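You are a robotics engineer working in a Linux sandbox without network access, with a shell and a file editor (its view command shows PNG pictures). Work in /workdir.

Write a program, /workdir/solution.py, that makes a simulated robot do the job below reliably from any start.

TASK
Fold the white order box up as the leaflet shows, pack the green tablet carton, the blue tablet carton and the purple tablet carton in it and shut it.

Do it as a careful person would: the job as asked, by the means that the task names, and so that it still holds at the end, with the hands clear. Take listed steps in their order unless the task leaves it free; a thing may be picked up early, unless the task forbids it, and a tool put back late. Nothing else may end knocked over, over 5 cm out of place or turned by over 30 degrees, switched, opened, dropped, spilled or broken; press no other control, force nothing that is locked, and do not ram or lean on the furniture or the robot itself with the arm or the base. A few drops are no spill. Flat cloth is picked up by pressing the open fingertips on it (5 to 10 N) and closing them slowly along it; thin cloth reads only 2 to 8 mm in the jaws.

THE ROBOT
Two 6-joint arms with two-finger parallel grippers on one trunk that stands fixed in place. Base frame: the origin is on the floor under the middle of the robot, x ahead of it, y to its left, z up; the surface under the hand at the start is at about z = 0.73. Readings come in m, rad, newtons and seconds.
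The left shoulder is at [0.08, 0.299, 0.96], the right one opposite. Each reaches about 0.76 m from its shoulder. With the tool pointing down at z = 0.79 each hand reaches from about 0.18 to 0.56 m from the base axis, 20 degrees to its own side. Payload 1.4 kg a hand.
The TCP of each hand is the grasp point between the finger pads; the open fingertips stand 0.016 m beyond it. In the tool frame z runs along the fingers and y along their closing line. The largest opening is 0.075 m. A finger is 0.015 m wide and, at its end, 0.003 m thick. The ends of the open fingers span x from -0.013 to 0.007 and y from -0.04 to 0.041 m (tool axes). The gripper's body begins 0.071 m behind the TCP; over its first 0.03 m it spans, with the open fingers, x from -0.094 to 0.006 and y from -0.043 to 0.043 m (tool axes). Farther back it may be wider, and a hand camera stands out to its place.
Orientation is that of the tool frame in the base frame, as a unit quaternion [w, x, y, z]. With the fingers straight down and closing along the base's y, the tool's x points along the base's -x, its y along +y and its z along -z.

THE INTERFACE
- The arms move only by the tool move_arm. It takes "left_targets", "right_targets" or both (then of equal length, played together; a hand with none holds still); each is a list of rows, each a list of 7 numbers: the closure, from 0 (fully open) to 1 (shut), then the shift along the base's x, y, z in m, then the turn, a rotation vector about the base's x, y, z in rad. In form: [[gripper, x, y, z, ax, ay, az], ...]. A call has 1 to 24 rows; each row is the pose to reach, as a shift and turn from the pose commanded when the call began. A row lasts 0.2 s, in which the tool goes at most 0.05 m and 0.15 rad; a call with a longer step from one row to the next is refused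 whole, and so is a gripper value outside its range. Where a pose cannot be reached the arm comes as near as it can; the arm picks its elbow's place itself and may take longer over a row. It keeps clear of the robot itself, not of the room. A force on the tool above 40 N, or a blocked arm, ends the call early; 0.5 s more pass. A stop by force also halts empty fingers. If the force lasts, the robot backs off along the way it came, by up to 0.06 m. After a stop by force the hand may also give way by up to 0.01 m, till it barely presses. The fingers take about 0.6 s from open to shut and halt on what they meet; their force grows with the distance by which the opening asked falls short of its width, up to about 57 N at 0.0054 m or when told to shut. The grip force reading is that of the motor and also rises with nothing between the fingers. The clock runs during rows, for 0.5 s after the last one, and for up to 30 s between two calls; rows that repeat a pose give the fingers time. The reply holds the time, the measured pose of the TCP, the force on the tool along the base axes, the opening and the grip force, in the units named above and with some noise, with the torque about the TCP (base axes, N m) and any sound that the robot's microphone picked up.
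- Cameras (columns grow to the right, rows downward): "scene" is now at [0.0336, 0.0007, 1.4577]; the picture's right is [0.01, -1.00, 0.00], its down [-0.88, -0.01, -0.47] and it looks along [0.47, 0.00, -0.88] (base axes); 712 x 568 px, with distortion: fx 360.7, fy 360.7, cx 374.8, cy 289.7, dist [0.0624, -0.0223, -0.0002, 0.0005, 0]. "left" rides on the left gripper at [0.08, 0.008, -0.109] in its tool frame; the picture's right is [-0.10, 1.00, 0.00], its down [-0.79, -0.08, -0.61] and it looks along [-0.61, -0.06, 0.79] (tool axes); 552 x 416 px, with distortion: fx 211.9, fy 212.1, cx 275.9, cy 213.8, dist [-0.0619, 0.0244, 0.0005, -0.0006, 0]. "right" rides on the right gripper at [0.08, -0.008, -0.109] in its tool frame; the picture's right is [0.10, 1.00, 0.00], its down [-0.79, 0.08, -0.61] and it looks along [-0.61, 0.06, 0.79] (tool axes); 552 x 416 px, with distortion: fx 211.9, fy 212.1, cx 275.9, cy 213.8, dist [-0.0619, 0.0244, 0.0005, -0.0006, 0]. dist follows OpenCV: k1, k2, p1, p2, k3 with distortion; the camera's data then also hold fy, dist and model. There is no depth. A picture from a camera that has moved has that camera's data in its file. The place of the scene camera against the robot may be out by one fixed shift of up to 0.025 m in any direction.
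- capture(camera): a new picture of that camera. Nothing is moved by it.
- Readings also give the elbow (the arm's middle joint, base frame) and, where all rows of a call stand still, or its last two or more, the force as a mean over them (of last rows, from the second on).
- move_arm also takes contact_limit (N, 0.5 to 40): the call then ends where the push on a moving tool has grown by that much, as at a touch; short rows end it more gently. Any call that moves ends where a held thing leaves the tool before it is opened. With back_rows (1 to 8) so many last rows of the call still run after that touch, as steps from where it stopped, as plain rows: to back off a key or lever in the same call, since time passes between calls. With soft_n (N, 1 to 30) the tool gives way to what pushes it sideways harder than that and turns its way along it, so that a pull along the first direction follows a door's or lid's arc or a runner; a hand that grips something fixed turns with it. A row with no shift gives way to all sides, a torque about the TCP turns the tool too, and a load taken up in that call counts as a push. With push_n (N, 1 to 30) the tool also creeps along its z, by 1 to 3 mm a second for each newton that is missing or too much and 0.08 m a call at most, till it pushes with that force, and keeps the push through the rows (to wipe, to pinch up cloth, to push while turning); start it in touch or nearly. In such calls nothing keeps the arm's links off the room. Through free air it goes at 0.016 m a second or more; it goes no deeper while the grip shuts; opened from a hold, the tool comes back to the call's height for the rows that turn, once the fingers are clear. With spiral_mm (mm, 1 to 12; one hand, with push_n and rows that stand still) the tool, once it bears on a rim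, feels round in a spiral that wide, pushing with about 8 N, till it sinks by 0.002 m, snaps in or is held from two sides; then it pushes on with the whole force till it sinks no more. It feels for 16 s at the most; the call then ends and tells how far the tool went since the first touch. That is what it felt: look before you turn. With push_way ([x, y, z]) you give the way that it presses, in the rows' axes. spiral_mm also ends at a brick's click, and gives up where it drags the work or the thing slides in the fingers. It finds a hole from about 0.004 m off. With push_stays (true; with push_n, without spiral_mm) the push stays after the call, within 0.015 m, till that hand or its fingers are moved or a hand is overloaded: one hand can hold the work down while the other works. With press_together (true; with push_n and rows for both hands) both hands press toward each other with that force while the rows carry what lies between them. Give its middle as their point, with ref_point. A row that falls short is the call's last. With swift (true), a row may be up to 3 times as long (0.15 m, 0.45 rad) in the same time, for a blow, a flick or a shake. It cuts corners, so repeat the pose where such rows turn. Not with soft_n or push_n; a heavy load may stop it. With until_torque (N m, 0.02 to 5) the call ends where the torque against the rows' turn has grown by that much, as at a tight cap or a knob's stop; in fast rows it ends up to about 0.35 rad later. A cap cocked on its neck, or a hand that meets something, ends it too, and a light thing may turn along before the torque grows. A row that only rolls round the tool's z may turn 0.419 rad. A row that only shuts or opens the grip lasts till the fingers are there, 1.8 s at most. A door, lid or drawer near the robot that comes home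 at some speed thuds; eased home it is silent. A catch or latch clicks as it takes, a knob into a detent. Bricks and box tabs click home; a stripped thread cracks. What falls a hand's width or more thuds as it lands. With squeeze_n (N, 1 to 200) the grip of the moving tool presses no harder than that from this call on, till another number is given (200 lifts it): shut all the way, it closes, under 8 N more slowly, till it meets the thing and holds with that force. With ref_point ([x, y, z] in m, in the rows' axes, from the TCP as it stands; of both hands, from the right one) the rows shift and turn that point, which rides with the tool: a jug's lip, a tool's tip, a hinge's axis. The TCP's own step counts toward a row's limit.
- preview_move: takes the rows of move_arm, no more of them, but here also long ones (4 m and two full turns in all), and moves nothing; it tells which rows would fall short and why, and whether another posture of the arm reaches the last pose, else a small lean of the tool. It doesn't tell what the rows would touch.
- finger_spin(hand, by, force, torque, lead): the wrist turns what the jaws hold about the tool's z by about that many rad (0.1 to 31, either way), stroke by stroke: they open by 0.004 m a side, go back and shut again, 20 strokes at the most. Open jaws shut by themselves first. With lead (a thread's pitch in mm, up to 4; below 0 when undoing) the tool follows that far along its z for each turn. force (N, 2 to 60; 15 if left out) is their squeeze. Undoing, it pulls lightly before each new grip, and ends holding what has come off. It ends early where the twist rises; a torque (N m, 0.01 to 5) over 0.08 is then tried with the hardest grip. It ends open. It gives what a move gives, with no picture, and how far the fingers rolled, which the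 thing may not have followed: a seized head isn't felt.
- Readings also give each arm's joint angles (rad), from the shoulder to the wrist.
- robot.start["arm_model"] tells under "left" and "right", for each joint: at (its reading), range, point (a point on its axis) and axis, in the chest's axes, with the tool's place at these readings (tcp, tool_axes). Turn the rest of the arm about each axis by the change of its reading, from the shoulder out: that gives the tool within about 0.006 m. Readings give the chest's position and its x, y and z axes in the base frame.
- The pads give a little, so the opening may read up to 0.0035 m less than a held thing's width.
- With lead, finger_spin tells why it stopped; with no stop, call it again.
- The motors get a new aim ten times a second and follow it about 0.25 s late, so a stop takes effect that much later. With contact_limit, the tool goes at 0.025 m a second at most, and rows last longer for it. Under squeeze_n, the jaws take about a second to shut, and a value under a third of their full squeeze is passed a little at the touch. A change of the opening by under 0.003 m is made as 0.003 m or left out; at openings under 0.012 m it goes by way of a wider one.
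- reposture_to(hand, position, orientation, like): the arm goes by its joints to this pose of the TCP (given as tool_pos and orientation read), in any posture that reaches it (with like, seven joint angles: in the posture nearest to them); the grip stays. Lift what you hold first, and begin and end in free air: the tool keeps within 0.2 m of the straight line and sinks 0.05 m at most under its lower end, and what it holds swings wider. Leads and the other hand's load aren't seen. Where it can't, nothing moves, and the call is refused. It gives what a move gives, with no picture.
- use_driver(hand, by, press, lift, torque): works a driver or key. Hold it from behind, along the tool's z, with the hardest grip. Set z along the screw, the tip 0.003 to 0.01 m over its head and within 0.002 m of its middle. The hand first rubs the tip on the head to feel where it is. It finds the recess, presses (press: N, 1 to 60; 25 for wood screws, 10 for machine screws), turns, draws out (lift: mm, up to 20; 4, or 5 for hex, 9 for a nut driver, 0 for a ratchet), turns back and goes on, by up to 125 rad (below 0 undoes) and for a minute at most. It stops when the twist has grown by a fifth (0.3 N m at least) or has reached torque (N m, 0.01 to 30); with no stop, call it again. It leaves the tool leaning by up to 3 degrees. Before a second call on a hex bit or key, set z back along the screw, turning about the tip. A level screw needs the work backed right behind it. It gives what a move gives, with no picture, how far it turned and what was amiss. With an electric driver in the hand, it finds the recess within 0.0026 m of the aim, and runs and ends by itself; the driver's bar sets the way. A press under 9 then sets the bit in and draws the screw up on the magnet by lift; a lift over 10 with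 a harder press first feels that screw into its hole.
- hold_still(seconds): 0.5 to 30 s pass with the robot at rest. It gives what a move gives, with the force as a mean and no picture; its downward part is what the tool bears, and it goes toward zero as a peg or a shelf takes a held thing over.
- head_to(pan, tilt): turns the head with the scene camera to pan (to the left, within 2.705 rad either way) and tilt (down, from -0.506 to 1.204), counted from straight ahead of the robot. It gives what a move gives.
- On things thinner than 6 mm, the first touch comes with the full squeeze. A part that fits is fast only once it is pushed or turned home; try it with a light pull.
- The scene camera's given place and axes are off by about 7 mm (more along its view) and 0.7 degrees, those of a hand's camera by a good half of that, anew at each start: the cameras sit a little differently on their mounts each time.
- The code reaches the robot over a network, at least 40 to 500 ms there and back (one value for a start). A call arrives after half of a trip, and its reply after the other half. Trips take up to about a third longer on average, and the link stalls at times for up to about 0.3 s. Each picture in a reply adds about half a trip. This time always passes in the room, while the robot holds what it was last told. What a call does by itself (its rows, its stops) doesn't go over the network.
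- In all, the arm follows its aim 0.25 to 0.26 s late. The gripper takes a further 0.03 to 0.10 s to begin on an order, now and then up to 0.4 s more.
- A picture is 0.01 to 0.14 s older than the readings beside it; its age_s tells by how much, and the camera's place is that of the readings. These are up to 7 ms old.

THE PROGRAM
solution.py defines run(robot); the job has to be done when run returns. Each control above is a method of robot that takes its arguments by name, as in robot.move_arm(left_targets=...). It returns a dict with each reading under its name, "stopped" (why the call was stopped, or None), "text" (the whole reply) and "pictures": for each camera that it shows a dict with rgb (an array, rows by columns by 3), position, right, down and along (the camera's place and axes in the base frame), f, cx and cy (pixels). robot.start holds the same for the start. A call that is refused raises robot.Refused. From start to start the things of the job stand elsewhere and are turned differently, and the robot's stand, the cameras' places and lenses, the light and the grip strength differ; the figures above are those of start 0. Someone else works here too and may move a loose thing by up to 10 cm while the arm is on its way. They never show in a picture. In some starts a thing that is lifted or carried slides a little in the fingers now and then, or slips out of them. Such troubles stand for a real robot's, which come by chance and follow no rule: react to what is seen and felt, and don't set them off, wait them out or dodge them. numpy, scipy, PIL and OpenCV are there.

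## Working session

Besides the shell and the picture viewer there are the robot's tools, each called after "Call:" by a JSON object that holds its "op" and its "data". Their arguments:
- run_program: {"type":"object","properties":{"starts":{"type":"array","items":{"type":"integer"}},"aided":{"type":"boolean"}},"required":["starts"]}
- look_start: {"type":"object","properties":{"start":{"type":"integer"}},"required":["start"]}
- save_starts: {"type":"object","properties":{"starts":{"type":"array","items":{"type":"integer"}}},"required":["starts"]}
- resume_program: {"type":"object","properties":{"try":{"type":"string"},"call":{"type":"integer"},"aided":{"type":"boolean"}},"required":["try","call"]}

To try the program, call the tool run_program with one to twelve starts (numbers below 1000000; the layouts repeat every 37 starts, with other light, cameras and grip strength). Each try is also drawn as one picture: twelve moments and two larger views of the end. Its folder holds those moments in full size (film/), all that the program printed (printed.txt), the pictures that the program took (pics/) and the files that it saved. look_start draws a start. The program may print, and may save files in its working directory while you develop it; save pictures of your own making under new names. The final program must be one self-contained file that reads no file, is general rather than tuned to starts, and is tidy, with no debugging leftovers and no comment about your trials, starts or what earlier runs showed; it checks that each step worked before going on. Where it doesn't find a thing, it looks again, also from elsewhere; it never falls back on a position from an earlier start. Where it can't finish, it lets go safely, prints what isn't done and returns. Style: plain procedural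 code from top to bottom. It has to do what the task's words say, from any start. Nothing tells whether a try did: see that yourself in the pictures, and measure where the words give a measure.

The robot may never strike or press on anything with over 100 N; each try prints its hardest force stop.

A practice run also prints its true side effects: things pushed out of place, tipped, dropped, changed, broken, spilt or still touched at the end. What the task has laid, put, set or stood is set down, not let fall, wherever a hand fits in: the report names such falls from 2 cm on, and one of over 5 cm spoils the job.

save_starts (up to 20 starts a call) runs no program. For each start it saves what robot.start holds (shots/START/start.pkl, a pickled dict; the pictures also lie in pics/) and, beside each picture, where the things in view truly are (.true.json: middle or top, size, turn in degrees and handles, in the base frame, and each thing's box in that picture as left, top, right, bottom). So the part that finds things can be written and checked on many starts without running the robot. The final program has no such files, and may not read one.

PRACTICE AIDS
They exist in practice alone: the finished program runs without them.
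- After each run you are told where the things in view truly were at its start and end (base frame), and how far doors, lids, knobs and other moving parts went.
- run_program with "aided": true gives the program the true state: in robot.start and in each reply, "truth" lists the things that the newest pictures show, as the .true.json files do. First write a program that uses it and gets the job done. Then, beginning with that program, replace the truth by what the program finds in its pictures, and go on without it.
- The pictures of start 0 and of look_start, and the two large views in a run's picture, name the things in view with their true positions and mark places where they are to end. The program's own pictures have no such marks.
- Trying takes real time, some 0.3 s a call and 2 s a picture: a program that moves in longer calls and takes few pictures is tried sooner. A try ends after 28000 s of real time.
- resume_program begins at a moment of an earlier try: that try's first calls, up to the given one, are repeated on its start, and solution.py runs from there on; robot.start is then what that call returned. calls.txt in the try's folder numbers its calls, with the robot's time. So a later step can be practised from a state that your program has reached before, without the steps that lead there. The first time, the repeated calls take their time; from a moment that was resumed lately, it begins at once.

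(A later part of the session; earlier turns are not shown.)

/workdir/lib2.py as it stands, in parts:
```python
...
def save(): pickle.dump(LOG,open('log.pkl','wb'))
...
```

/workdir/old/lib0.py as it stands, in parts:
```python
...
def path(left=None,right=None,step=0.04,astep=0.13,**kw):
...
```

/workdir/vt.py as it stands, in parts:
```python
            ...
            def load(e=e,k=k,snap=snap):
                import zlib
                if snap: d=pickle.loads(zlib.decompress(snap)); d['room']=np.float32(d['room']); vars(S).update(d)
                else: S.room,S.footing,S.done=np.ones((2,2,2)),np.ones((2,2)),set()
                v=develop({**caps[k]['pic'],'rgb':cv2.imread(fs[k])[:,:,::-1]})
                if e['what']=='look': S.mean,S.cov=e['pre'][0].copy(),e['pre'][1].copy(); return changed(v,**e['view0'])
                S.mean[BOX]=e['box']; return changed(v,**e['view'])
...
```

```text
truly, parts that move: white order box left side turns from 90 (shut) to 0 (open) degrees: 0 at the start, 0 to 146.5 on the way, 89.8 at the end; white order box left front ear turns from 90 (shut) to 0 (open) degrees: -0 at the start, -28 to 172 on the way, 89.5 at the end; white order box right front ear turns from 90 (shut) to 0 (open) degrees: -0 at the start, -18.1 to 172 on the way, 89.5 at the end; white order box left back ear turns from 90 (shut) to 0 (open) degrees: 0 at the start, -27.9 to 172 on the way, 92.9 at the end; white order box wall top turns from 90 (shut) to 0 (open) degrees: -0 at the start, -0 to 102.6 on the way, 93.6 at the end; white order box front wall turns from 90 (shut) to 0 (open) degrees: -0 at the start, -0.2 to 90.5 on the way, 89.3 at the end; white order box inner wall turns from 90 (shut) to 0 (open) degrees: 0 at the start, -2.3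 to 109.8 on the way, 86.1 at the end; white order box right side turns from 90 (shut) to 0 (open) degrees: 0 at the start, 0 to 142.3 on the way, 89.7 at the end
The box is folded, packed and shut.

start 191: the program ran to its end; ended at 1284 s after 696 calls; force stops 0; side effects: none; picture: runs/093_start191/film.png
truly, at the start (base frame, m): white order box middle [0.363, 0.019, 0.731], turned -96.0 degrees; green tablet carton middle [0.338, 0.227, 0.738], turned 70.0 degrees; white order box inside top [0.364, 0.019, 0.733], turned -96.0 degrees; blue tablet carton middle [0.45, 0.222, 0.738], turned -106.0 degrees; purple tablet carton middle [0.403, -0.184, 0.738], turned 39.0 degrees; white order box left side middle [0.373, 0.126, 0.731], turned to 0.0 degrees (shut 90.0, open 0.0); white order box left front ear middle [0.295, 0.133, 0.731], turned to -0.0 degrees (shut 90.0, open 0.0); white order box right front ear middle [0.274, -0.08, 0.731], turned to -0.0 degrees (shut 90.0, open 0.0); white order box right side middle [0.352, -0.088, 0.731], turned to 0.0 degrees (shut 90.0, open 0.0); white order box front wall middle [0.286, 0.026, 0.731], turned to -0.0 degrees (shut 90.0, open 0.0); white order box wall top middle [0.262, 0.029, 0.731], turned to -0.0 degrees (shut 90.0, open 0.0); white order box left back ear middle [0.449, 0.118, 0.731], turned to 0.0 degrees (shut 90.0, open 0.0); white order box inner wall middle [0.239, 0.031, 0.731], turned to 0.0 degrees (shut 90.0, open 0.0); white order box right back ear middle [0.429, -0.095, 0.731], turned to 0.0 degrees (shut 90.0, open 0.0); white order box left lid wing middle [0.523, 0.101, 0.731], turned to 0.0 degrees (shut 90.0, open 0.0); white order box back wall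 middle [0.44, 0.012, 0.731], turned to -0.0 degrees (shut 90.0, open 0.0)
truly, at the end (base frame, m): white order box middle [0.357, 0.022, 0.731], turned 176.0 degrees; green tablet carton middle [0.355, 0.018, 0.741], turned 87.0 degrees; white order box inside top [0.357, 0.02, 0.733], turned 176.0 degrees; blue tablet carton middle [0.307, 0.02, 0.741], turned -94.0 degrees; purple tablet carton middle [0.409, 0.014, 0.741], turned 85.0 degrees; grooved post middle [0.393, -0.486, 0.794], turned -90.0 degrees; grooved post middle [0.393, -0.43, 0.794], turned -90.0 degrees; grooved post middle [0.393, -0.374, 0.794], turned -90.0 degrees; peg board middle [0.393, -0.43, 0.744], turned -90.0 degrees; battery middle [0.503, -0.485, 0.755], turned -90.0 degrees
truly, parts that move: white order box left side turns from 90 (shut) to 0 (open) degrees: 0 at the start, 0 to 142.8 on the way, 88.4 at the end; white order box left front ear turns from 90 (shut) to 0 (open) degrees: -0 at the start, -19.5 to 172 on the way, 89.5 at the end; white order box right front ear turns from 90 (shut) to 0 (open) degrees: -0 at the start, -13.3 to 170.3 on the way, 89.5 at the end; white order box right side turns from 90 (shut) to 0 (open) degrees: 0 at the start, 0 to 140.5 on the way, 89.8 at the end; white order box front wall turns from 90 (shut) to 0 (open) degrees: -0 at the start, -0.3 to 90.9 on the way, 89.3 at the end; white order box wall top turns from 90 (shut) to 0 (open) degrees: -0 at the start, -0 to 98.7 on the way, 88.5 at the end; white order box left back ear turns from 90 (shut) to 0 (open) degrees: 0 at the start, -19.4 to 172 on the way, 88.2 at the end; white order box inner wall turns from 90 (shut) to 0 (open) degrees: 0 at the start, -2 to 110.6 on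 the way, 91.6 at the end
The box is folded, packed and shut.

start 192: the program ran to its end; ended at 1372 s after 725 calls; force stops 0; side effects: none; picture: runs/093_start192/film.png
truly, at the start (base frame, m): white order box middle [0.4, -0.059, 0.731], turned -88.0 degrees; green tablet carton middle [0.267, 0.171, 0.738], turned 113.0 degrees; white order box inside top [0.401, -0.059, 0.733], turned -88.0 degrees; blue tablet carton middle [0.428, 0.13, 0.738], turned 142.0 degrees; purple tablet carton middle [0.371, -0.259, 0.738], turned 173.0 degrees; white order box left front ear middle [0.318, 0.045, 0.732], turned to -0.0 degrees (shut 90.0, open 0.0); white order box left side middle [0.396, 0.048, 0.731], turned to -0.0 degrees (shut 90.0, open 0.0); white order box front wall middle [0.323, -0.061, 0.731], turned to -0.0 degrees (shut 90.0, open 0.0); white order box wall top middle [0.299, -0.062, 0.731], turned to -0.0 degrees (shut 90.0, open 0.0); white order box left back ear middle [0.473, 0.05, 0.731], turned to 0.0 degrees (shut 90.0, open 0.0); white order box inner wall middle [0.275, -0.063, 0.731], turned to -0.0 degrees (shut 90.0, open 0.0); white order box right front ear middle [0.324, -0.168, 0.731], turned to -0.0 degrees (shut 90.0, open 0.0); white order box right side middle [0.403, -0.166, 0.731], turned to -0.0 degrees (shut 90.0, open 0.0); white order box back wall middle [0.477, -0.056, 0.731], turned to -0.0 degrees (shut 90.0, open 0.0); white order box left lid wing middle [0.548, 0.043, 0.732], turned to 0.0 degrees (shut 90.0, open 0.0); white order box right back ear middle [0.48, -0.163, 0.731], turned to 0.0 degrees (shut 90.0, open 0.0)
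truly, at the end (base frame, m): white order box middle [0.385, -0.077, 0.731], turned -178.0 degrees; green tablet carton middle [0.386, -0.084, 0.741], turned -88.0 degrees; white order box inside top [0.385, -0.079, 0.733], turned -178.0 degrees; blue tablet carton middle [0.335, -0.082, 0.741], turned -88.0 degrees; purple tablet carton middle [0.437, -0.079, 0.741], turned 91.0 degrees; grooved post middle [0.393, -0.53, 0.794], turned -90.0 degrees; grooved post middle [0.393, -0.474, 0.794], turned -90.0 degrees; grooved post middle [0.393, -0.586, 0.794], turned -90.0 degrees; peg board middle [0.393, -0.53, 0.744], turned -90.0 degrees; battery middle [0.503, -0.523, 0.755], turned -90.0 degrees
truly, parts that move: white order box left front ear turns from 90 (shut) to 0 (open) degrees: -0 at the start, -24.9 to 172 on the way, 89.5 at the end; white order box left side turns from 90 (shut) to 0 (open) degrees: -0 at the start, -0 to 144.8 on the way, 88.5 at the end; white order box front wall turns from 90 (shut) to 0 (open) degrees: -0 at the start, -0.7 to 90.6 on the way, 89.3 at the end; white order box wall top turns from 90 (shut) to 0 (open) degrees: -0 at the start, -0 to 97.9 on the way, 82.6 at the end; white order box left back ear turns from 90 (shut) to 0 (open) degrees: 0 at the start, -24.9 to 164.9 on the way, 85.2 at the end; white order box inner wall turns from 90 (shut) to 0 (open) degrees: -0 at the start, -2.2 to 110.8 on the way, 96.3 at the end; white order box right front ear turns from 90 (shut) to 0 (open) degrees: -0 at the start, -26.9 to 172 on the way, 89.5 at the end; white order box right side turns from 90 (shut) to 0 (open) degrees: -0 at the start, -0 to 145.6 on the way, 89.9 at the end
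The box is folded, packed and shut.

start 193: the program ran to its end; ended at 1370 s after 718 calls; force stops 0; side effects: none; picture: runs/093_start193/film.png
truly, at the start (base frame, m): white order box middle [0.263, -0.102, 0.731], turned -150.0 degrees; green tablet carton middle [0.366, 0.074, 0.738], turned -82.0 degrees; white order box inside top [0.263, -0.103, 0.733], turned -150.0 degrees; blue tablet carton middle [0.518, -0.12, 0.738], turned -55.0 degrees; white order box front wall middle [0.224, -0.034, 0.731], turned to -0.0 degrees (shut 90.0, open 0.0); white order box wall top middle [0.213, -0.014, 0.731], turned to -0.0 degrees (shut 90.0, open 0.0); white order box lid flap middle [0.37, -0.29, 0.731], turned to 0.0 degrees (shut 90.0, open 0.0); white order box left front ear middle [0.316, 0.02, 0.731], turned to -0.0 degrees (shut 90.0, open 0.0); white order box inner wall middle [0.201, 0.007, 0.731], turned to -0.0 degrees (shut 90.0, open 0.0); white order box left side middle [0.356, -0.049, 0.731], turned to 0.0 degrees (shut 90.0, open 0.0); leaflet middle [0.557, -0.411, 0.863], turned -147.0 degrees; white order box lid middle [0.336, -0.231, 0.731], turned to -0.0 degrees (shut 90.0, open 0.0); white order box right lid wing middle [0.253, -0.281, 0.731], turned to 0.0 degrees (shut 90.0, open 0.0); white order box back wall middle [0.301, -0.169, 0.731], turned to -0.0 degrees (shut 90.0, open 0.0); white order box left back ear middle [0.393, -0.115, 0.731], turned to 0.0 degrees (shut 90.0, open 0.0); white order box right side middle [0.169, -0.155, 0.731], turned to 0.0 degrees (shut 90.0, open 0.0)
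truly, at the end (base frame, m): white order box middle [0.37, -0.026, 0.731], turned 171.0 degrees; green tablet carton middle [0.369, -0.031, 0.741], turned -100.0 degrees; white order box inside top [0.37, -0.028, 0.733], turned 171.0 degrees; blue tablet carton middle [0.319, -0.026, 0.741], turned -98.0 degrees; purple tablet carton middle [0.416, -0.042, 0.741], turned 79.0 degrees; grooved post middle [-0.022, -0.507, 0.794], turned -135.0 degrees; grooved post middle [-0.062, -0.547, 0.794], turned -135.0 degrees; battery middle [0.021, -0.619, 0.755], turned -135.0 degrees; lamp bar middle [0.096, -0.648, 0.738], turned -135.0 degrees; grooved post middle [-0.101, -0.586, 0.794], turned -135.0 degrees; battery middle [-0.023, -0.663, 0.755], turned -135.0 degrees; peg board middle [-0.062, -0.547, 0.744], turned -135.0 degrees; black panel middle [-0.052, -0.81, 0.791], turned -135.0 degrees
truly, parts that move: white order box front wall turns from 90 (shut) to 0 (open) degrees: -0 at the start, -0.3 to 90.8 on the way, 89.4 at the end; white order box wall top turns from 90 (shut) to 0 (open) degrees: -0 at the start, -0 to 98.3 on the way, 82.1 at the end; white order box lid flap turns from 90 (shut) to 0 (open) degrees: 0 at the start, 0 to 109.5 on the way, 82.5 at the end; white order box left front ear turns from 90 (shut) to 0 (open) degrees: -0 at the start, -22.1 to 164.6 on the way, 89.5 at the end; white order box inner wall turns from 90 (shut) to 0 (open) degrees: -0 at the start, -1.6 to 110.2 on the way, 97.8 at the end; white order box left side turns from 90 (shut) to 0 (open) degrees: 0 at the start, 0 to 143.8 on the way, 89.8 at the end; white order box lid turns from 90 (shut) to 0 (open) degrees: -0 at the start, -1.8 to 95.7 on the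 way, 95.7 at the end; white order box right lid wing turns from 90 (shut) to 0 (open) degrees: 0 at the start, 0 to 164.1 on the way, 89.5 at the end
The box is folded, packed and shut.

start 194: the program ran to its end; ended at 1213 s after 661 calls; force stops 0; side effects: none; picture: runs/093_start194/film.png
truly, at the start (base frame, m): white order box middle [0.435, -0.032, 0.731], turned -105.0 degrees; green tablet carton middle [0.646, 0.105, 0.738], turned 33.0 degrees; white order box inside top [0.437, -0.033, 0.733], turned -105.0 degrees; blue tablet carton middle [0.543, 0.142, 0.738], turned 168.0 degrees; purple tablet carton middle [0.471, -0.395, 0.738], turned -82.0 degrees; white order box right front ear middle [0.331, -0.115, 0.731], turned to -0.0 degrees (shut 90.0, open 0.0); white order box right side middle [0.407, -0.136, 0.731], turned to 0.0 degrees (shut 90.0, open 0.0); white order box right back ear middle [0.481, -0.155, 0.731], turned to 0.0 degrees (shut 90.0, open 0.0); white order box left front ear middle [0.387, 0.092, 0.731], turned to -0.0 degrees (shut 90.0, open 0.0); white order box inner wall middle [0.315, 0.001, 0.731], turned to -0.0 degrees (shut 90.0, open 0.0); white order box front wall middle [0.361, -0.012, 0.731], turned to -0.0 degrees (shut 90.0, open 0.0); white order box wall top middle [0.338, -0.006, 0.731], turned to -0.0 degrees (shut 90.0, open 0.0); white order box left side middle [0.464, 0.071, 0.731], turned to 0.0 degrees (shut 90.0, open 0.0); white order box right lid wing middle [0.556, -0.165, 0.731], turned to 0.0 degrees (shut 90.0, open 0.0); white order box back wall middle [0.51, -0.052, 0.731], turned to -0.0 degrees (shut 90.0, open 0.0); white order box lid middle [0.579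, -0.071, 0.731], turned to -0.0 degrees (shut 90.0, open 0.0)
truly, at the end (base frame, m): white order box middle [0.376, -0.063, 0.731], turned -176.0 degrees; green tablet carton middle [0.377, -0.064, 0.741], turned -84.0 degrees; white order box inside top [0.376, -0.065, 0.733], turned -176.0 degrees; blue tablet carton middle [0.428, -0.069, 0.741], turned -85.0 degrees; purple tablet carton middle [0.327, -0.07, 0.741], turned 94.0 degrees; grooved post middle [0.493, -0.524, 0.794], turned -90.0 degrees; grooved post middle [0.493, -0.58, 0.794], turned -90.0 degrees; grooved post middle [0.493, -0.636, 0.794], turned -90.0 degrees
truly, parts that move: white order box right front ear turns from 90 (shut) to 0 (open) degrees: -0 at the start, -15.9 to 172 on the way, 89.5 at the end; white order box right side turns from 90 (shut) to 0 (open) degrees: 0 at the start, 0 to 141.2 on the way, 89.8 at the end; white order box right back ear turns from 90 (shut) to 0 (open) degrees: 0 at the start, -15.9 to 172 on the way, 89.3 at the end; white order box left front ear turns from 90 (shut) to 0 (open) degrees: -0 at the start, -15.5 to 172 on the way, 89.5 at the end; white order box inner wall turns from 90 (shut) to 0 (open) degrees: -0 at the start, -2 to 110.7 on the way, 97.9 at the end; white order box front wall turns from 90 (shut) to 0 (open) degrees: -0 at the start, -0.3 to 90.3 on the way, 89.3 at the end; white order box wall top turns from 90 (shut) to 0 (open) degrees: -0 at the start, -0 to 98.3 on the way, 80.9 at the end; white order box left side turns from 90 (shut) to 0 (open) degrees: 0 at the start, 0 to 142 on the way, 90.3 at the end
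The box is folded, packed and shut.

start 195: the program ran to its end; ended at 1138 s after 683 calls; force stops 0; side effects: none; picture: runs/093_start195/film.png
truly, at the start (base frame, m): white order box middle [0.471, -0.092, 0.731], turned 96.0 degrees; green tablet carton middle [0.333, 0.162, 0.738], turned -123.0 degrees; white order box inside top [0.469, -0.092, 0.733], turned 96.0 degrees; blue tablet carton middle [0.219, 0.185, 0.738], turned 126.0 degrees; purple tablet carton middle [0.344, -0.271, 0.738], turned -149.0 degrees; white order box lid middle [0.323, -0.108, 0.731], turned to -0.0 degrees (shut 90.0, open 0.0); white order box back wall middle [0.394, -0.1, 0.731], turned to -0.0 degrees (shut 90.0, open 0.0); white order box left lid wing middle [0.331, -0.205, 0.731], turned to 0.0 degrees (shut 90.0, open 0.0); white order box left back ear middle [0.407, -0.206, 0.731], turned to 0.0 degrees (shut 90.0, open 0.0); white order box lid flap middle [0.256, -0.116, 0.731], turned to 0.0 degrees (shut 90.0, open 0.0); white order box left side middle [0.483, -0.198, 0.731], turned to 0.0 degrees (shut 90.0, open 0.0); white order box right lid wing middle [0.309, -0.012, 0.731], turned to 0.0 degrees (shut 90.0, open 0.0); white order box right back ear middle [0.383, 0.006, 0.731], turned to 0.0 degrees (shut 90.0, open 0.0); white order box right side middle [0.459, 0.015, 0.731], turned to 0.0 degrees (shut 90.0, open 0.0); white order box front wall middle [0.548, -0.083, 0.731], turned to -0.0 degrees (shut 90.0, open 0.0); white order box left front ear middle [0.561, -0.189, 0.731], turned to -0.0 degrees (shut 90.0, open 0.0)
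truly, at the end (base frame, m): white order box middle [0.389, -0.099, 0.731], turned 168.0 degrees; green tablet carton middle [0.387, -0.107, 0.741], turned 78.0 degrees; white order box inside top [0.388, -0.101, 0.733], turned 168.0 degrees; blue tablet carton middle [0.438, -0.117, 0.741], turned -102.0 degrees; purple tablet carton middle [0.338, -0.092, 0.741], turned 78.0 degrees; grooved post middle [0.343, -0.53, 0.794], turned -90.0 degrees; grooved post middle [0.343, -0.474, 0.794], turned -90.0 degrees; grooved post middle [0.343, -0.586, 0.794], turned -90.0 degrees; peg board middle [0.343, -0.53, 0.744], turned -90.0 degrees; battery middle [0.453, -0.523, 0.755], turned -90.0 degrees; battery middle [0.453, -0.585, 0.755], turned -90.0 degrees
truly, parts that move: white order box lid turns from 90 (shut) to 0 (open) degrees: -0 at the start, -3.7 to 94.9 on the way, 94.9 at the end; white order box back wall turns from 90 (shut) to 0 (open) degrees: -0 at the start, -0.3 to 90.7 on the way, 87.1 at the end; white order box left lid wing turns from 90 (shut) to 0 (open) degrees: 0 at the start, 0 to 170.4 on the way, 94.4 at the end; white order box left back ear turns from 90 (shut) to 0 (open) degrees: 0 at the start, -21.9 to 172 on the way, 94.5 at the end; white order box lid flap turns from 90 (shut) to 0 (open) degrees: 0 at the start, 0 to 112.3 on the way, 83.6 at the end; white order box left side turns from 90 (shut) to 0 (open) degrees: 0 at the start, 0 to 143.7 on the way, 89.8 at the end; white order box right lid wing turns from 90 (shut) to 0 (open) degrees: 0 at the start, -0.2 to 168.9 on the way, 90.2 at the end; white order box right back ear turns from 90 (shut) to 0 (open) degrees: 0 at the start, -25.3 to 170.4 on the way, 89.3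 at the end
The box is folded, packed and shut.
```

```bash
cd /workdir && ls runs/093_start184 runs/093_start184/film && python3 -c "
from PIL import Image
import glob
for f in sorted(glob.glob('runs/093_start184/film/*')): print(f, Image.open(f).size)
print(Image.open('runs/093_start184/film.png').size)"; cat runs/093_start184/printed.txt
```

```text
runs/093_start184:
calls.txt
film
film.png
pics
printed.txt
solution.py

runs/093_start184/film:
00_0s.png
01_45s.png
02_98s.png
03_140s.png
04_201s.png
05_318s.png
06_440s.png
07_680s.png
08_801s.png
09_942s.png
10_1162s.png
11_1254s.png
runs/093_start184/film/00_0s.png (640, 400)
runs/093_start184/film/01_45s.png (640, 400)
runs/093_start184/film/02_98s.png (640, 400)
runs/093_start184/film/03_140s.png (640, 400)
runs/093_start184/film/04_201s.png (640, 400)
runs/093_start184/film/05_318s.png (640, 400)
runs/093_start184/film/06_440s.png (640, 400)
runs/093_start184/film/07_680s.png (640, 400)
runs/093_start184/film/08_801s.png (640, 400)
runs/093_start184/film/09_942s.png (640, 400)
runs/093_start184/film/10_1162s.png (640, 400)
runs/093_start184/film/11_1254s.png (640, 400)
(1280, 1000)
The box is folded, packed and shut.
```

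View /workdir/runs/093_start184/film.png

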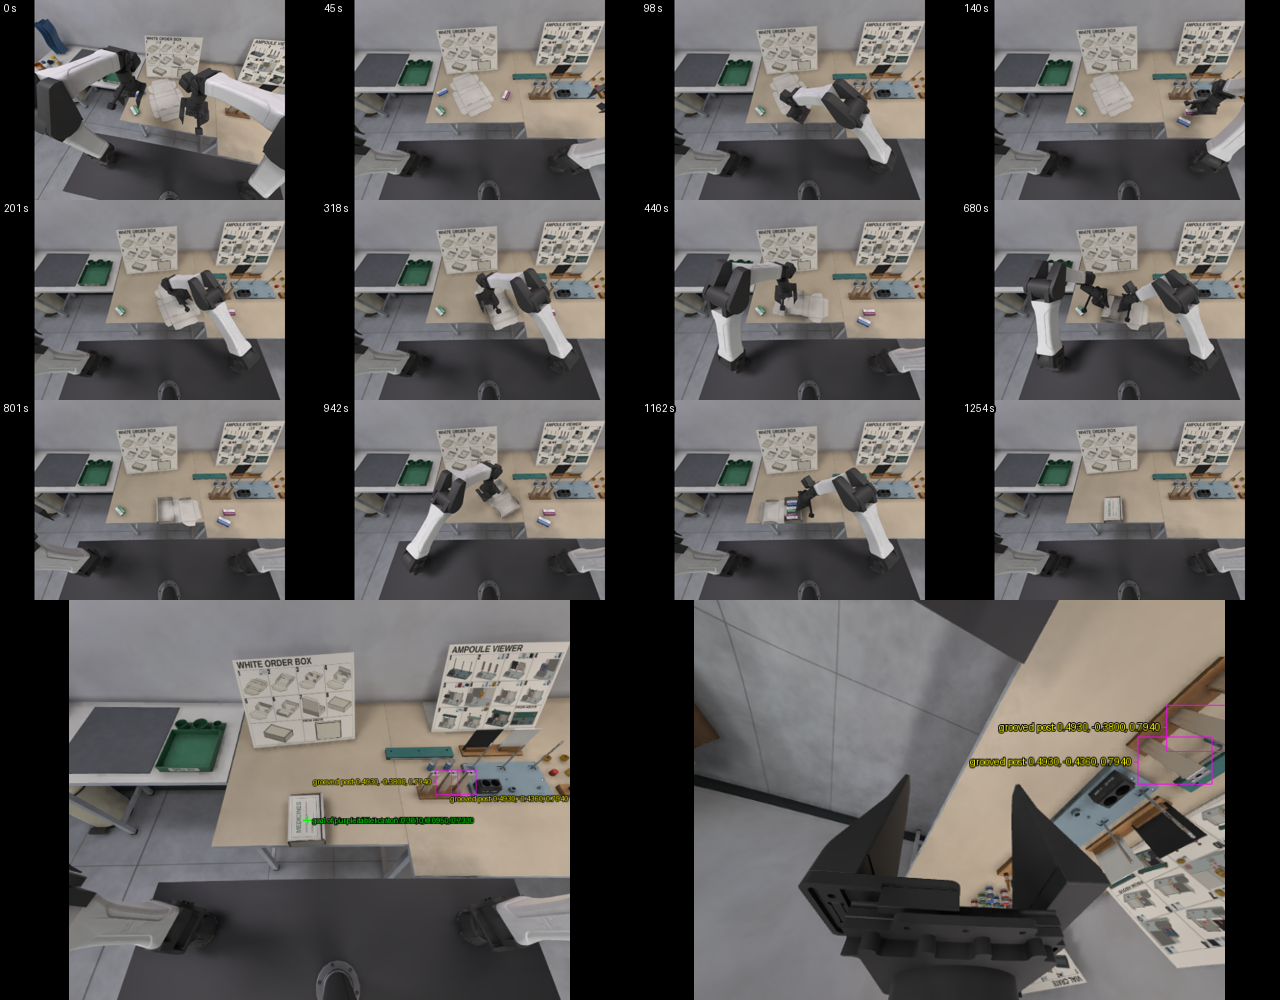

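```bash
cd /workdir && ls runs/093_start184/pics | tail -6; cat > ends.py <<'EOF'
import sys,glob,json,re,os
import numpy as np, cv2
from PIL import Image, ImageDraw
run=sys.argv[1]
dirs=sorted(glob.glob(f'runs/{run}_start*'))
tiles=[]
for d in dirs:
    f=sorted(glob.glob(d+'/film/*'))[-1]
    im=Image.open(f).convert('RGB')
    p=sorted(glob.glob(d+'/pics/*scene.png'),key=lambda s:int(re.findall(r'(\d+)_scene',s)[0]))[-1]
    sc=Image.open(p).convert('RGB'); j=json.load(open(p[:-4]+'.json'))
    X=np.array([0.38,0.0,0.76])-np.array(j['position'])
    u=j['cx']+j['f']*X@j['right']/(X@j['along']); v=j['cy']+j['f']*X@j['down']/(X@j['along'])
    t=sc.crop((int(u-105),int(v-70),int(u+105),int(v+70))).resize((480,320),Image.LANCZOS)
    ImageDraw.Draw(t).text((4,4),d.split('/')[-1]+' '+os.path.basename(p),fill=(255,0,0)); tiles.append(t)
n=3; W=Image.new('RGB',(480*n,320*((len(tiles)+n-1)//n)))
for i,t in enumerate(tiles): W.paste(t,(480*(i%n),320*(i//n)))
W.save('pics/ends.png')
EOF
python3 ends.py 093
```

```text
743_left.json
743_left.png
752_left.json
752_left.png
793_scene.json
793_scene.png
```

View /workdir/pics/ends.png

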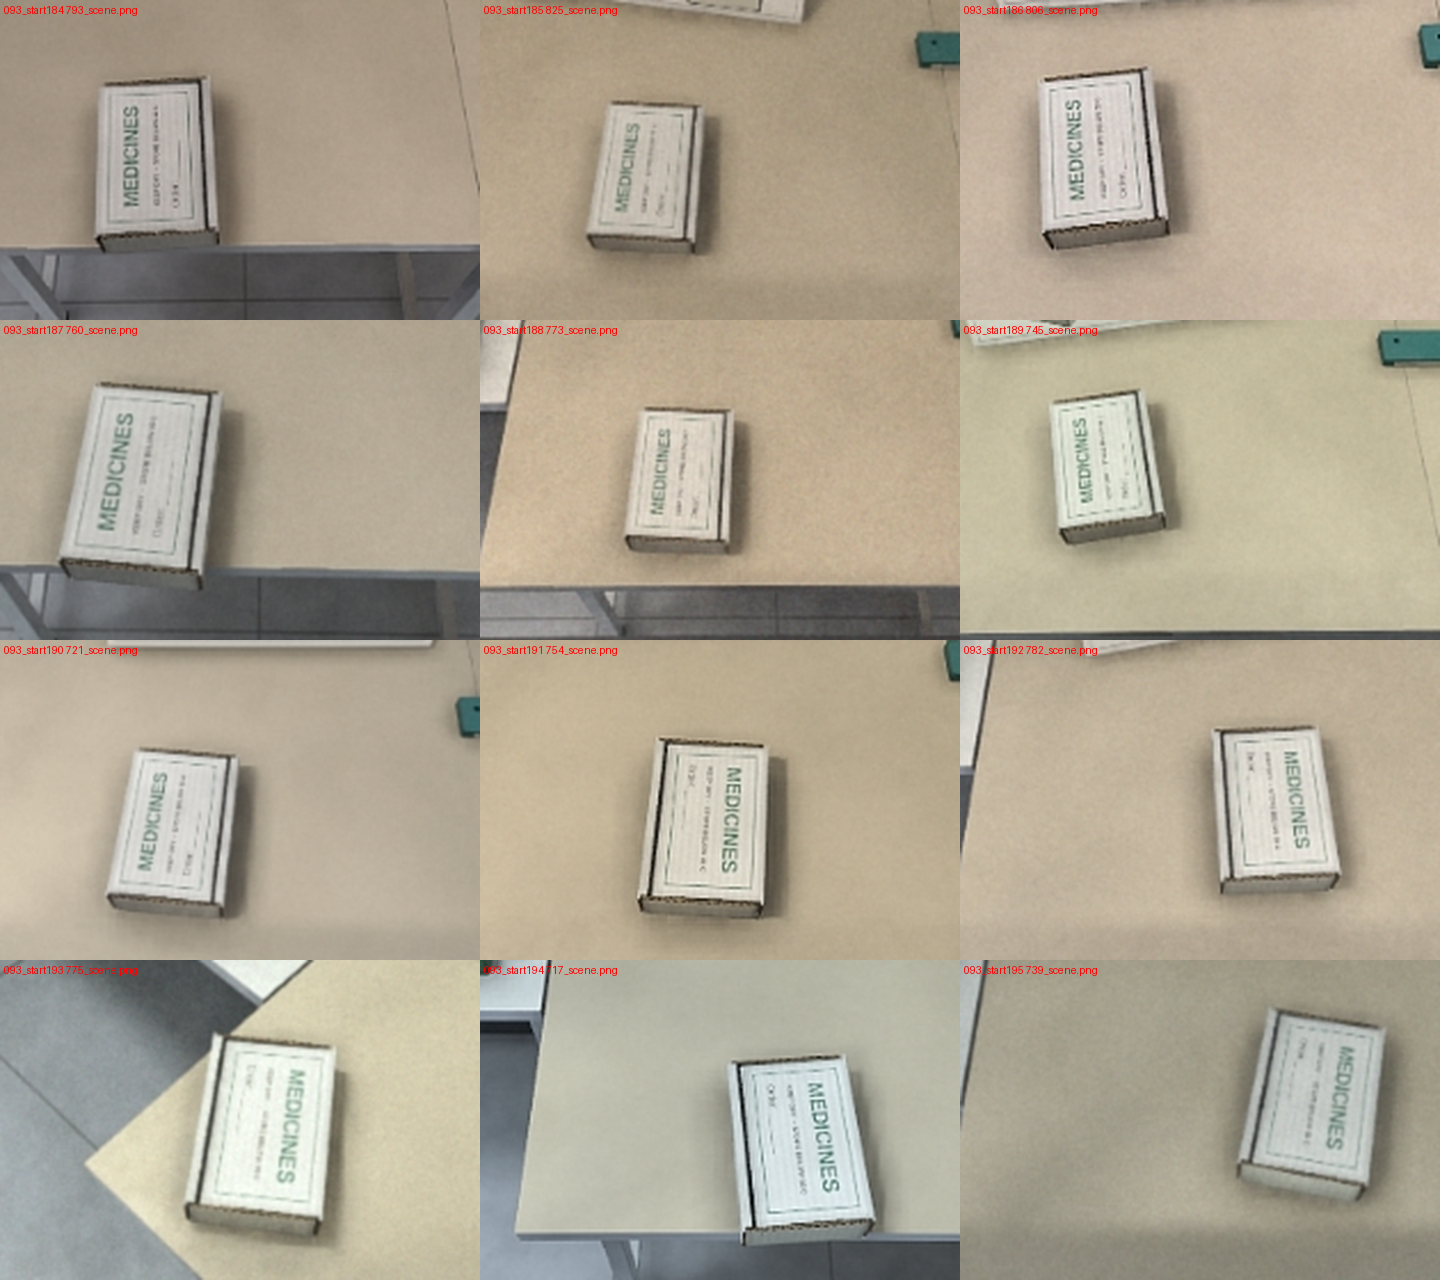

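Call:
{"op": "run_program", "data": {"starts": [196,197,198,199,200,201,202,203,204,205,206,207]}}

```text
start 196: the program ran to its end; ended at 1218 s after 730 calls; force stops 0; side effects: none; picture: runs/094_start196/film.png
truly, at the start (base frame, m): white order box middle [0.558, 0.17, 0.731], turned 148.0 degrees; green tablet carton middle [0.385, 0.27, 0.738], turned -175.0 degrees; white order box inside top [0.558, 0.169, 0.733], turned 148.0 degrees; blue tablet carton middle [0.329, 0.001, 0.738], turned -98.0 degrees; purple tablet carton middle [0.377, -0.199, 0.738], turned -51.0 degrees; white order box lid flap middle [0.442, -0.013, 0.731], turned to 0.0 degrees (shut 90.0, open 0.0); white order box right side middle [0.468, 0.228, 0.731], turned to 0.0 degrees (shut 90.0, open 0.0); white order box right back ear middle [0.427, 0.163, 0.731], turned to 0.0 degrees (shut 90.0, open 0.0); white order box right front ear middle [0.511, 0.294, 0.731], turned to -0.0 degrees (shut 90.0, open 0.0); white order box right lid wing middle [0.395, 0.094, 0.731], turned to 0.0 degrees (shut 90.0, open 0.0); white order box lid middle [0.478, 0.044, 0.731], turned to -0.0 degrees (shut 90.0, open 0.0); white order box back wall middle [0.517, 0.105, 0.731], turned to -0.0 degrees (shut 90.0, open 0.0); white order box left lid wing middle [0.559, -0.01, 0.731], turned to 0.0 degrees (shut 90.0, open 0.0); white order box front wall middle [0.6, 0.235, 0.731], turned to -0.0 degrees (shut 90.0, open 0.0); white order box wall top middle [0.613, 0.256, 0.731], turned to -0.0 degrees (shut 90.0, open 0.0); grooved post middle [0.443, -0.374, 0.794], turned -90.0 degrees
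truly, at the end (base frame, m): white order box middle [0.363, 0.061, 0.731], turned 7.0 degrees; green tablet carton middle [0.364, 0.066, 0.741], turned -84.0 degrees; white order box inside top [0.363, 0.063, 0.733], turned 7.0 degrees; blue tablet carton middle [0.415, 0.071, 0.741], turned 97.0 degrees; purple tablet carton middle [0.316, 0.06, 0.741], turned 97.0 degrees; grooved post middle [0.443, -0.486, 0.794], turned -90.0 degrees; grooved post middle [0.443, -0.43, 0.794], turned -90.0 degrees; grooved post middle [0.443, -0.374, 0.794], turned -90.0 degrees; peg board middle [0.443, -0.43, 0.744], turned -90.0 degrees
truly, parts that move: white order box lid flap turns from 90 (shut) to 0 (open) degrees: 0 at the start, 0 to 107.9 on the way, 81.5 at the end; white order box right side turns from 90 (shut) to 0 (open) degrees: 0 at the start, 0 to 149.2 on the way, 89.8 at the end; white order box right back ear turns from 90 (shut) to 0 (open) degrees: 0 at the start, -39.8 to 172 on the way, 94.3 at the end; white order box right front ear turns from 90 (shut) to 0 (open) degrees: -0 at the start, -39.9 to 172 on the way, 89.5 at the end; white order box right lid wing turns from 90 (shut) to 0 (open) degrees: 0 at the start, 0 to 172 on the way, 96.8 at the end; white order box lid turns from 90 (shut) to 0 (open) degrees: -0 at the start, -5.2 to 96.1 on the way, 96.1 at the end; white order box back wall turns from 90 (shut) to 0 (open) degrees: -0 at the start, -0.4 to 90.8 on the way, 87.3 at the end; white order box left lid wing turns from 90 (shut) to 0 (open) degrees: 0 at the start, 0 to 169.6 on the way, 90.1 at the end
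The box is folded, packed and shut.

start 197: the program ran to its end; ended at 1186 s after 714 calls; force stops 0; side effects: none; picture: runs/094_start197/film.png
truly, at the start (base frame, m): white order box middle [0.389, 0.05, 0.731], turned -115.0 degrees; green tablet carton middle [0.354, 0.259, 0.738], turned 77.0 degrees; white order box inside top [0.39, 0.049, 0.733], turned -115.0 degrees; blue tablet carton middle [0.561, 0.239, 0.738], turned 109.0 degrees; purple tablet carton middle [0.525, -0.199, 0.738], turned -86.0 degrees; white order box right front ear middle [0.272, -0.013, 0.731], turned to -0.0 degrees (shut 90.0, open 0.0); white order box left front ear middle [0.363, 0.18, 0.731], turned to -0.0 degrees (shut 90.0, open 0.0); white order box right side middle [0.343, -0.047, 0.731], turned to 0.0 degrees (shut 90.0, open 0.0); white order box left side middle [0.435, 0.147, 0.731], turned to 0.0 degrees (shut 90.0, open 0.0); white order box inner wall middle [0.276, 0.103, 0.731], turned to -0.0 degrees (shut 90.0, open 0.0); white order box wall top middle [0.297, 0.093, 0.731], turned to -0.0 degrees (shut 90.0, open 0.0); white order box front wall middle [0.319, 0.083, 0.731], turned to -0.0 degrees (shut 90.0, open 0.0); white order box right back ear middle [0.412, -0.079, 0.731], turned to 0.0 degrees (shut 90.0, open 0.0); white order box left back ear middle [0.504, 0.114, 0.731], turned to 0.0 degrees (shut 90.0, open 0.0); white order box back wall middle [0.459, 0.017, 0.731], turned to -0.0 degrees (shut 90.0, open 0.0); white order box right lid wing middle [0.485, -0.103, 0.731], turned to 0.0 degrees (shut 90.0, open 0.0)
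truly, at the end (base frame, m): white order box middle [0.365, 0.046, 0.731], turned -1.0 degrees; green tablet carton middle [0.364, 0.052, 0.741], turned -92.0 degrees; white order box inside top [0.365, 0.048, 0.733], turned -1.0 degrees; blue tablet carton middle [0.311, 0.054, 0.741], turned 88.0 degrees; purple tablet carton middle [0.413, 0.047, 0.741], turned -93.0 degrees; grooved post middle [0.443, -0.486, 0.794], turned -90.0 degrees; grooved post middle [0.443, -0.43, 0.794], turned -90.0 degrees; grooved post middle [0.443, -0.374, 0.794], turned -90.0 degrees; peg board middle [0.443, -0.43, 0.744], turned -90.0 degrees
truly, parts that move: white order box right front ear turns from 90 (shut) to 0 (open) degrees: -0 at the start, -26.8 to 172 on the way, 89.5 at the end; white order box left front ear turns from 90 (shut) to 0 (open) degrees: -0 at the start, -13.1 to 169.5 on the way, 89.5 at the end; white order box right side turns from 90 (shut) to 0 (open) degrees: 0 at the start, 0 to 145.5 on the way, 89.8 at the end; white order box left side turns from 90 (shut) to 0 (open) degrees: 0 at the start, 0 to 140.4 on the way, 89.8 at the end; white order box inner wall turns from 90 (shut) to 0 (open) degrees: -0 at the start, -1.5 to 110 on the way, 97.3 at the end; white order box wall top turns from 90 (shut) to 0 (open) degrees: -0 at the start, -0 to 98 on the way, 81.6 at the end; white order box front wall turns from 90 (shut) to 0 (open) degrees: -0 at the start, -0.3 to 90.8 on the way, 89.3 at the end; white order box right back ear turns from 90 (shut) to 0 (open) degrees: 0 at the start, -26.8 to 169 on the way, 94.9 at the end
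The box is folded, packed and shut.

start 198: the program ran to its end; ended at 1221 s after 722 calls; force stops 0; side effects: none; picture: runs/094_start198/film.png
truly, at the start (base frame, m): white order box middle [0.382, 0.03, 0.731], turned 170.0 degrees; green tablet carton middle [0.351, 0.243, 0.738], turned 105.0 degrees; white order box inside top [0.381, 0.028, 0.733], turned 170.0 degrees; blue tablet carton middle [0.487, 0.235, 0.738], turned -141.0 degrees; purple tablet carton middle [0.524, -0.238, 0.738], turned -83.0 degrees; white order box inner wall middle [0.403, 0.153, 0.731], turned to 0.0 degrees (shut 90.0, open 0.0); white order box wall top middle [0.399, 0.129, 0.731], turned to -0.0 degrees (shut 90.0, open 0.0); white order box right front ear middle [0.29, 0.126, 0.731], turned to -0.0 degrees (shut 90.0, open 0.0); white order box front wall middle [0.395, 0.106, 0.731], turned to -0.0 degrees (shut 90.0, open 0.0); white order box right lid wing middle [0.26, -0.103, 0.731], turned to 0.0 degrees (shut 90.0, open 0.0); white order box right back ear middle [0.263, -0.027, 0.731], turned to 0.0 degrees (shut 90.0, open 0.0); white order box lid middle [0.356, -0.117, 0.731], turned to -0.0 degrees (shut 90.0, open 0.0); white order box back wall middle [0.368, -0.046, 0.731], turned to -0.0 degrees (shut 90.0, open 0.0); white order box right side middle [0.276, 0.048, 0.731], turned to 0.0 degrees (shut 90.0, open 0.0); white order box lid flap middle [0.344, -0.184, 0.731], turned to 0.0 degrees (shut 90.0, open 0.0); white order box left front ear middle [0.5, 0.089, 0.731], turned to -0.0 degrees (shut 90.0, open 0.0)
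truly, at the end (base frame, m): white order box middle [0.363, 0.056, 0.731], turned 4.0 degrees; green tablet carton middle [0.359, 0.064, 0.741], turned 93.0 degrees; white order box inside top [0.363, 0.057, 0.733], turned 4.0 degrees; blue tablet carton middle [0.31, 0.063, 0.741], turned -85.0 degrees; purple tablet carton middle [0.407, 0.064, 0.741], turned 94.0 degrees; grooved post middle [0.393, -0.536, 0.794], turned -90.0 degrees; grooved post middle [0.393, -0.48, 0.794], turned -90.0 degrees; grooved post middle [0.393, -0.424, 0.794], turned -90.0 degrees; peg board middle [0.393, -0.48, 0.744], turned -90.0 degrees; battery middle [0.503, -0.535, 0.755], turned -90.0 degrees; battery middle [0.503, -0.473, 0.755], turned -90.0 degrees
truly, parts that move: white order box inner wall turns from 90 (shut) to 0 (open) degrees: 0 at the start, -0.4 to 109.3 on the way, 97.9 at the end; white order box wall top turns from 90 (shut) to 0 (open) degrees: -0 at the start, -0 to 94.4 on the way, 81 at the end; white order box right front ear turns from 90 (shut) to 0 (open) degrees: -0 at the start, -28.1 to 172 on the way, 89.5 at the end; white order box front wall turns from 90 (shut) to 0 (open) degrees: -0 at the start, -0.3 to 90.6 on the way, 89.3 at the end; white order box right lid wing turns from 90 (shut) to 0 (open) degrees: 0 at the start, 0 to 166.3 on the way, 91.8 at the end; white order box right back ear turns from 90 (shut) to 0 (open) degrees: 0 at the start, -28 to 172 on the way, 90.1 at the end; white order box lid turns from 90 (shut) to 0 (open) degrees: -0 at the start, -3.5 to 96.5 on the way, 96.5 at the end; white order box back wall turns from 90 (shut) to 0 (open) degrees: -0 at the start, -0.3 to 90.7 on the way, 87.2 at the end
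The box is folded, packed and shut.

start 199: the program ran to its end; ended at 1244 s after 693 calls; force stops 0; side effects: none; picture: runs/094_start199/film.png
truly, at the start (base frame, m): white order box middle [0.49, 0.015, 0.731], turned -69.0 degrees; green tablet carton middle [0.393, 0.188, 0.738], turned -170.0 degrees; white order box inside top [0.491, 0.015, 0.733], turned -69.0 degrees; blue tablet carton middle [0.58, 0.232, 0.738], turned 163.0 degrees; purple tablet carton middle [0.48, -0.253, 0.738], turned 84.0 degrees; white order box left front ear middle [0.377, 0.085, 0.731], turned to -0.0 degrees (shut 90.0, open 0.0); white order box inner wall middle [0.374, -0.031, 0.731], turned to 0.0 degrees (shut 90.0, open 0.0); white order box left side middle [0.451, 0.114, 0.731], turned to 0.0 degrees (shut 90.0, open 0.0); white order box wall top middle [0.395, -0.022, 0.731], turned to -0.0 degrees (shut 90.0, open 0.0); white order box front wall middle [0.418, -0.014, 0.731], turned to -0.0 degrees (shut 90.0, open 0.0); white order box right front ear middle [0.455, -0.114, 0.731], turned to -0.0 degrees (shut 90.0, open 0.0); white order box left back ear middle [0.522, 0.142, 0.731], turned to 0.0 degrees (shut 90.0, open 0.0); white order box right side middle [0.529, -0.085, 0.731], turned to 0.0 degrees (shut 90.0, open 0.0); white order box back wall middle [0.562, 0.043, 0.731], turned to -0.0 degrees (shut 90.0, open 0.0); white order box left lid wing middle [0.595, 0.16, 0.731], turned to 0.0 degrees (shut 90.0, open 0.0); white order box lid middle [0.629, 0.069, 0.731], turned to -0.0 degrees (shut 90.0, open 0.0)
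truly, at the end (base frame, m): white order box middle [0.388, 0.083, 0.731], turned 7.0 degrees; green tablet carton middle [0.387, 0.088, 0.741], turned -83.0 degrees; white order box inside top [0.388, 0.085, 0.733], turned 7.0 degrees; blue tablet carton middle [0.336, 0.086, 0.741], turned 98.0 degrees; purple tablet carton middle [0.435, 0.095, 0.741], turned -86.0 degrees; grooved post middle [0.493, -0.536, 0.794], turned -90.0 degrees; grooved post middle [0.493, -0.48, 0.794], turned -90.0 degrees; grooved post middle [0.493, -0.424, 0.794], turned -90.0 degrees; peg board middle [0.493, -0.48, 0.744], turned -90.0 degrees
truly, parts that move: white order box left front ear turns from 90 (shut) to 0 (open) degrees: -0 at the start, -27.9 to 172 on the way, 89.5 at the end; white order box inner wall turns from 90 (shut) to 0 (open) degrees: 0 at the start, -1.9 to 110.9 on the way, 90.5 at the end; white order box left side turns from 90 (shut) to 0 (open) degrees: 0 at the start, 0 to 146.3 on the way, 89.8 at the end; white order box wall top turns from 90 (shut) to 0 (open) degrees: -0 at the start, -0 to 98.4 on the way, 89.9 at the end; white order box front wall turns from 90 (shut) to 0 (open) degrees: -0 at the start, -0.3 to 90.6 on the way, 89.3 at the end; white order box right front ear turns from 90 (shut) to 0 (open) degrees: -0 at the start, -26.9 to 172 on the way, 89.5 at the end; white order box left back ear turns from 90 (shut) to 0 (open) degrees: 0 at the start, -27.9 to 172 on the way, 94.4 at the end; white order box right side turns from 90 (shut) to 0 (open) degrees: 0 at the start, 0 to 145.6 on the way, 89.8 at the end
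The box is folded, packed and shut.

start 200: the program ran to its end; ended at 1074 s after 635 calls; force stops 0; side effects: none; picture: runs/094_start200/film.png
truly, at the start (base frame, m): white order box middle [0.378, -0.134, 0.731], turned -22.0 degrees; green tablet carton middle [0.292, 0.143, 0.738], turned 137.0 degrees; white order box inside top [0.378, -0.132, 0.733], turned -22.0 degrees; blue tablet carton middle [0.591, 0.115, 0.738], turned 101.0 degrees; purple tablet carton middle [0.437, -0.378, 0.738], turned -48.0 degrees; white order box wall top middle [0.34, -0.228, 0.731], turned to -0.0 degrees (shut 90.0, open 0.0); white order box front wall middle [0.349, -0.205, 0.731], turned to -0.0 degrees (shut 90.0, open 0.0); white order box inner wall middle [0.331, -0.249, 0.731], turned to 0.0 degrees (shut 90.0, open 0.0); white order box left front ear middle [0.249, -0.167, 0.731], turned to -0.0 degrees (shut 90.0, open 0.0); white order box right front ear middle [0.448, -0.247, 0.731], turned to -0.0 degrees (shut 90.0, open 0.0); white order box left side middle [0.278, -0.094, 0.731], turned to 0.0 degrees (shut 90.0, open 0.0); white order box right side middle [0.477, -0.173, 0.731], turned to 0.0 degrees (shut 90.0, open 0.0); white order box back wall middle [0.406, -0.062, 0.731], turned to -0.0 degrees (shut 90.0, open 0.0); white order box left back ear middle [0.307, -0.023, 0.731], turned to 0.0 degrees (shut 90.0, open 0.0); white order box right back ear middle [0.505, -0.102, 0.731], turned to 0.0 degrees (shut 90.0, open 0.0); grooved post middle [0.393, -0.474, 0.794], turned -90.0 degrees
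truly, at the end (base frame, m): white order box middle [0.382, 0.07, 0.731], turned 8.0 degrees; green tablet carton middle [0.382, 0.076, 0.741], turned -82.0 degrees; white order box inside top [0.382, 0.072, 0.733], turned 8.0 degrees; blue tablet carton middle [0.33, 0.066, 0.741], turned -82.0 degrees; purple tablet carton middle [0.432, 0.081, 0.741], turned 97.0 degrees; grooved post middle [0.393, -0.53, 0.794], turned -90.0 degrees; grooved post middle [0.393, -0.474, 0.794], turned -90.0 degrees; grooved post middle [0.393, -0.586, 0.794], turned -90.0 degrees; peg board middle [0.393, -0.53, 0.744], turned -90.0 degrees; battery middle [0.503, -0.523, 0.755], turned -90.0 degrees
truly, parts that move: white order box wall top turns from 90 (shut) to 0 (open) degrees: -0 at the start, -0 to 102.3 on the way, 91.5 at the end; white order box front wall turns from 90 (shut) to 0 (open) degrees: -0 at the start, -0.2 to 90.6 on the way, 89.3 at the end; white order box inner wall turns from 90 (shut) to 0 (open) degrees: 0 at the start, -1.8 to 110.9 on the way, 88.5 at the end; white order box left front ear turns from 90 (shut) to 0 (open) degrees: -0 at the start, -27.9 to 172 on the way, 89.5 at the end; white order box right front ear turns from 90 (shut) to 0 (open) degrees: -0 at the start, -24 to 172 on the way, 89.5 at the end; white order box left side turns from 90 (shut) to 0 (open) degrees: 0 at the start, 0 to 146.3 on the way, 89.8 at the end; white order box right side turns from 90 (shut) to 0 (open) degrees: 0 at the start, 0 to 144.5 on the way, 90.7 at the end; white order box back wall turns from 90 (shut) to 0 (open) degrees: -0 at the start, -0.3 to 90.7 on the way, 87 at the end
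The box is folded, packed and shut.

start 201: the program ran to its end; ended at 1289 s after 687 calls; force stops 0; side effects: none; picture: runs/094_start201/film.png
truly, at the start (base frame, m): white order box middle [0.458, -0.092, 0.731], turned -69.0 degrees; green tablet carton middle [0.464, 0.131, 0.738], turned -17.0 degrees; white order box inside top [0.459, -0.092, 0.733], turned -69.0 degrees; blue tablet carton middle [0.624, 0.129, 0.738], turned 54.0 degrees; purple tablet carton middle [0.531, -0.352, 0.738], turned 161.0 degrees; white order box inner wall middle [0.341, -0.136, 0.731], turned to 0.0 degrees (shut 90.0, open 0.0); white order box wall top middle [0.363, -0.128, 0.731], turned to -0.0 degrees (shut 90.0, open 0.0); white order box front wall middle [0.385, -0.12, 0.731], turned to -0.0 degrees (shut 90.0, open 0.0); white order box right front ear middle [0.422, -0.22, 0.731], turned to -0.0 degrees (shut 90.0, open 0.0); white order box right side middle [0.496, -0.192, 0.731], turned to 0.0 degrees (shut 90.0, open 0.0); white order box left side middle [0.42, 0.008, 0.731], turned to 0.0 degrees (shut 90.0, open 0.0); white order box left front ear middle [0.346, -0.02, 0.731], turned to -0.0 degrees (shut 90.0, open 0.0); white order box left back ear middle [0.492, 0.035, 0.731], turned to 0.0 degrees (shut 90.0, open 0.0); white order box back wall middle [0.53, -0.065, 0.731], turned to -0.0 degrees (shut 90.0, open 0.0); white order box right back ear middle [0.567, -0.165, 0.731], turned to 0.0 degrees (shut 90.0, open 0.0); white order box left lid wing middle [0.565, 0.052, 0.731], turned to 0.0 degrees (shut 90.0, open 0.0)
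truly, at the end (base frame, m): white order box middle [0.395, -0.082, 0.731], turned 168.0 degrees; green tablet carton middle [0.395, -0.09, 0.741], turned -102.0 degrees; white order box inside top [0.395, -0.084, 0.733], turned 168.0 degrees; blue tablet carton middle [0.34, -0.079, 0.741], turned 78.0 degrees; purple tablet carton middle [0.445, -0.103, 0.741], turned -104.0 degrees; grooved post middle [0.493, -0.524, 0.794], turned -90.0 degrees; grooved post middle [0.493, -0.58, 0.794], turned -90.0 degrees; grooved post middle [0.493, -0.636, 0.794], turned -90.0 degrees
truly, parts that move: white order box inner wall turns from 90 (shut) to 0 (open) degrees: 0 at the start, -1.4 to 109.4 on the way, 94 at the end; white order box wall top turns from 90 (shut) to 0 (open) degrees: -0 at the start, -0 to 100.5 on the way, 85.7 at the end; white order box front wall turns from 90 (shut) to 0 (open) degrees: -0 at the start, -0.3 to 90.5 on the way, 89.3 at the end; white order box right front ear turns from 90 (shut) to 0 (open) degrees: -0 at the start, -27.9 to 172 on the way, 89.5 at the end; white order box right side turns from 90 (shut) to 0 (open) degrees: 0 at the start, 0 to 146.3 on the way, 89.8 at the end; white order box left side turns from 90 (shut) to 0 (open) degrees: 0 at the start, -0.1 to 144.3 on the way, 90 at the end; white order box left front ear turns from 90 (shut) to 0 (open) degrees: -0 at the start, -21.3 to 172 on the way, 89.5 at the end; white order box left back ear turns from 90 (shut) to 0 (open) degrees: 0 at the start, -21.2 to 172 on the way, 88.5 at the end
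The box is folded, packed and shut.

start 202: the program ran to its end; ended at 1144 s after 676 calls; force stops 0; side effects: none; picture: runs/094_start202/film.png
truly, at the start (base frame, m): white order box middle [0.432, 0.136, 0.731], turned 111.0 degrees; green tablet carton middle [0.259, 0.222, 0.738], turned 18.0 degrees; white order box inside top [0.43, 0.135, 0.733], turned 111.0 degrees; blue tablet carton middle [0.427, 0.326, 0.738], turned -137.0 degrees; purple tablet carton middle [0.383, -0.162, 0.738], turned -89.0 degrees; white order box right back ear middle [0.322, 0.207, 0.731], turned to 0.0 degrees (shut 90.0, open 0.0); white order box left lid wing middle [0.326, -0.01, 0.731], turned to 0.0 degrees (shut 90.0, open 0.0); white order box lid flap middle [0.23, 0.057, 0.731], turned to 0.0 degrees (shut 90.0, open 0.0); white order box right lid wing middle [0.255, 0.171, 0.731], turned to 0.0 degrees (shut 90.0, open 0.0); white order box right side middle [0.393, 0.236, 0.731], turned to 0.0 degrees (shut 90.0, open 0.0); white order box lid middle [0.293, 0.081, 0.731], turned to -0.0 degrees (shut 90.0, open 0.0); white order box left back ear middle [0.399, 0.008, 0.731], turned to 0.0 degrees (shut 90.0, open 0.0); white order box back wall middle [0.36, 0.108, 0.731], turned to -0.0 degrees (shut 90.0, open 0.0); white order box right front ear middle [0.466, 0.264, 0.731], turned to -0.0 degrees (shut 90.0, open 0.0); white order box left side middle [0.471, 0.036, 0.731], turned to 0.0 degrees (shut 90.0, open 0.0); white order box front wall middle [0.504, 0.164, 0.731], turned to -0.0 degrees (shut 90.0, open 0.0)
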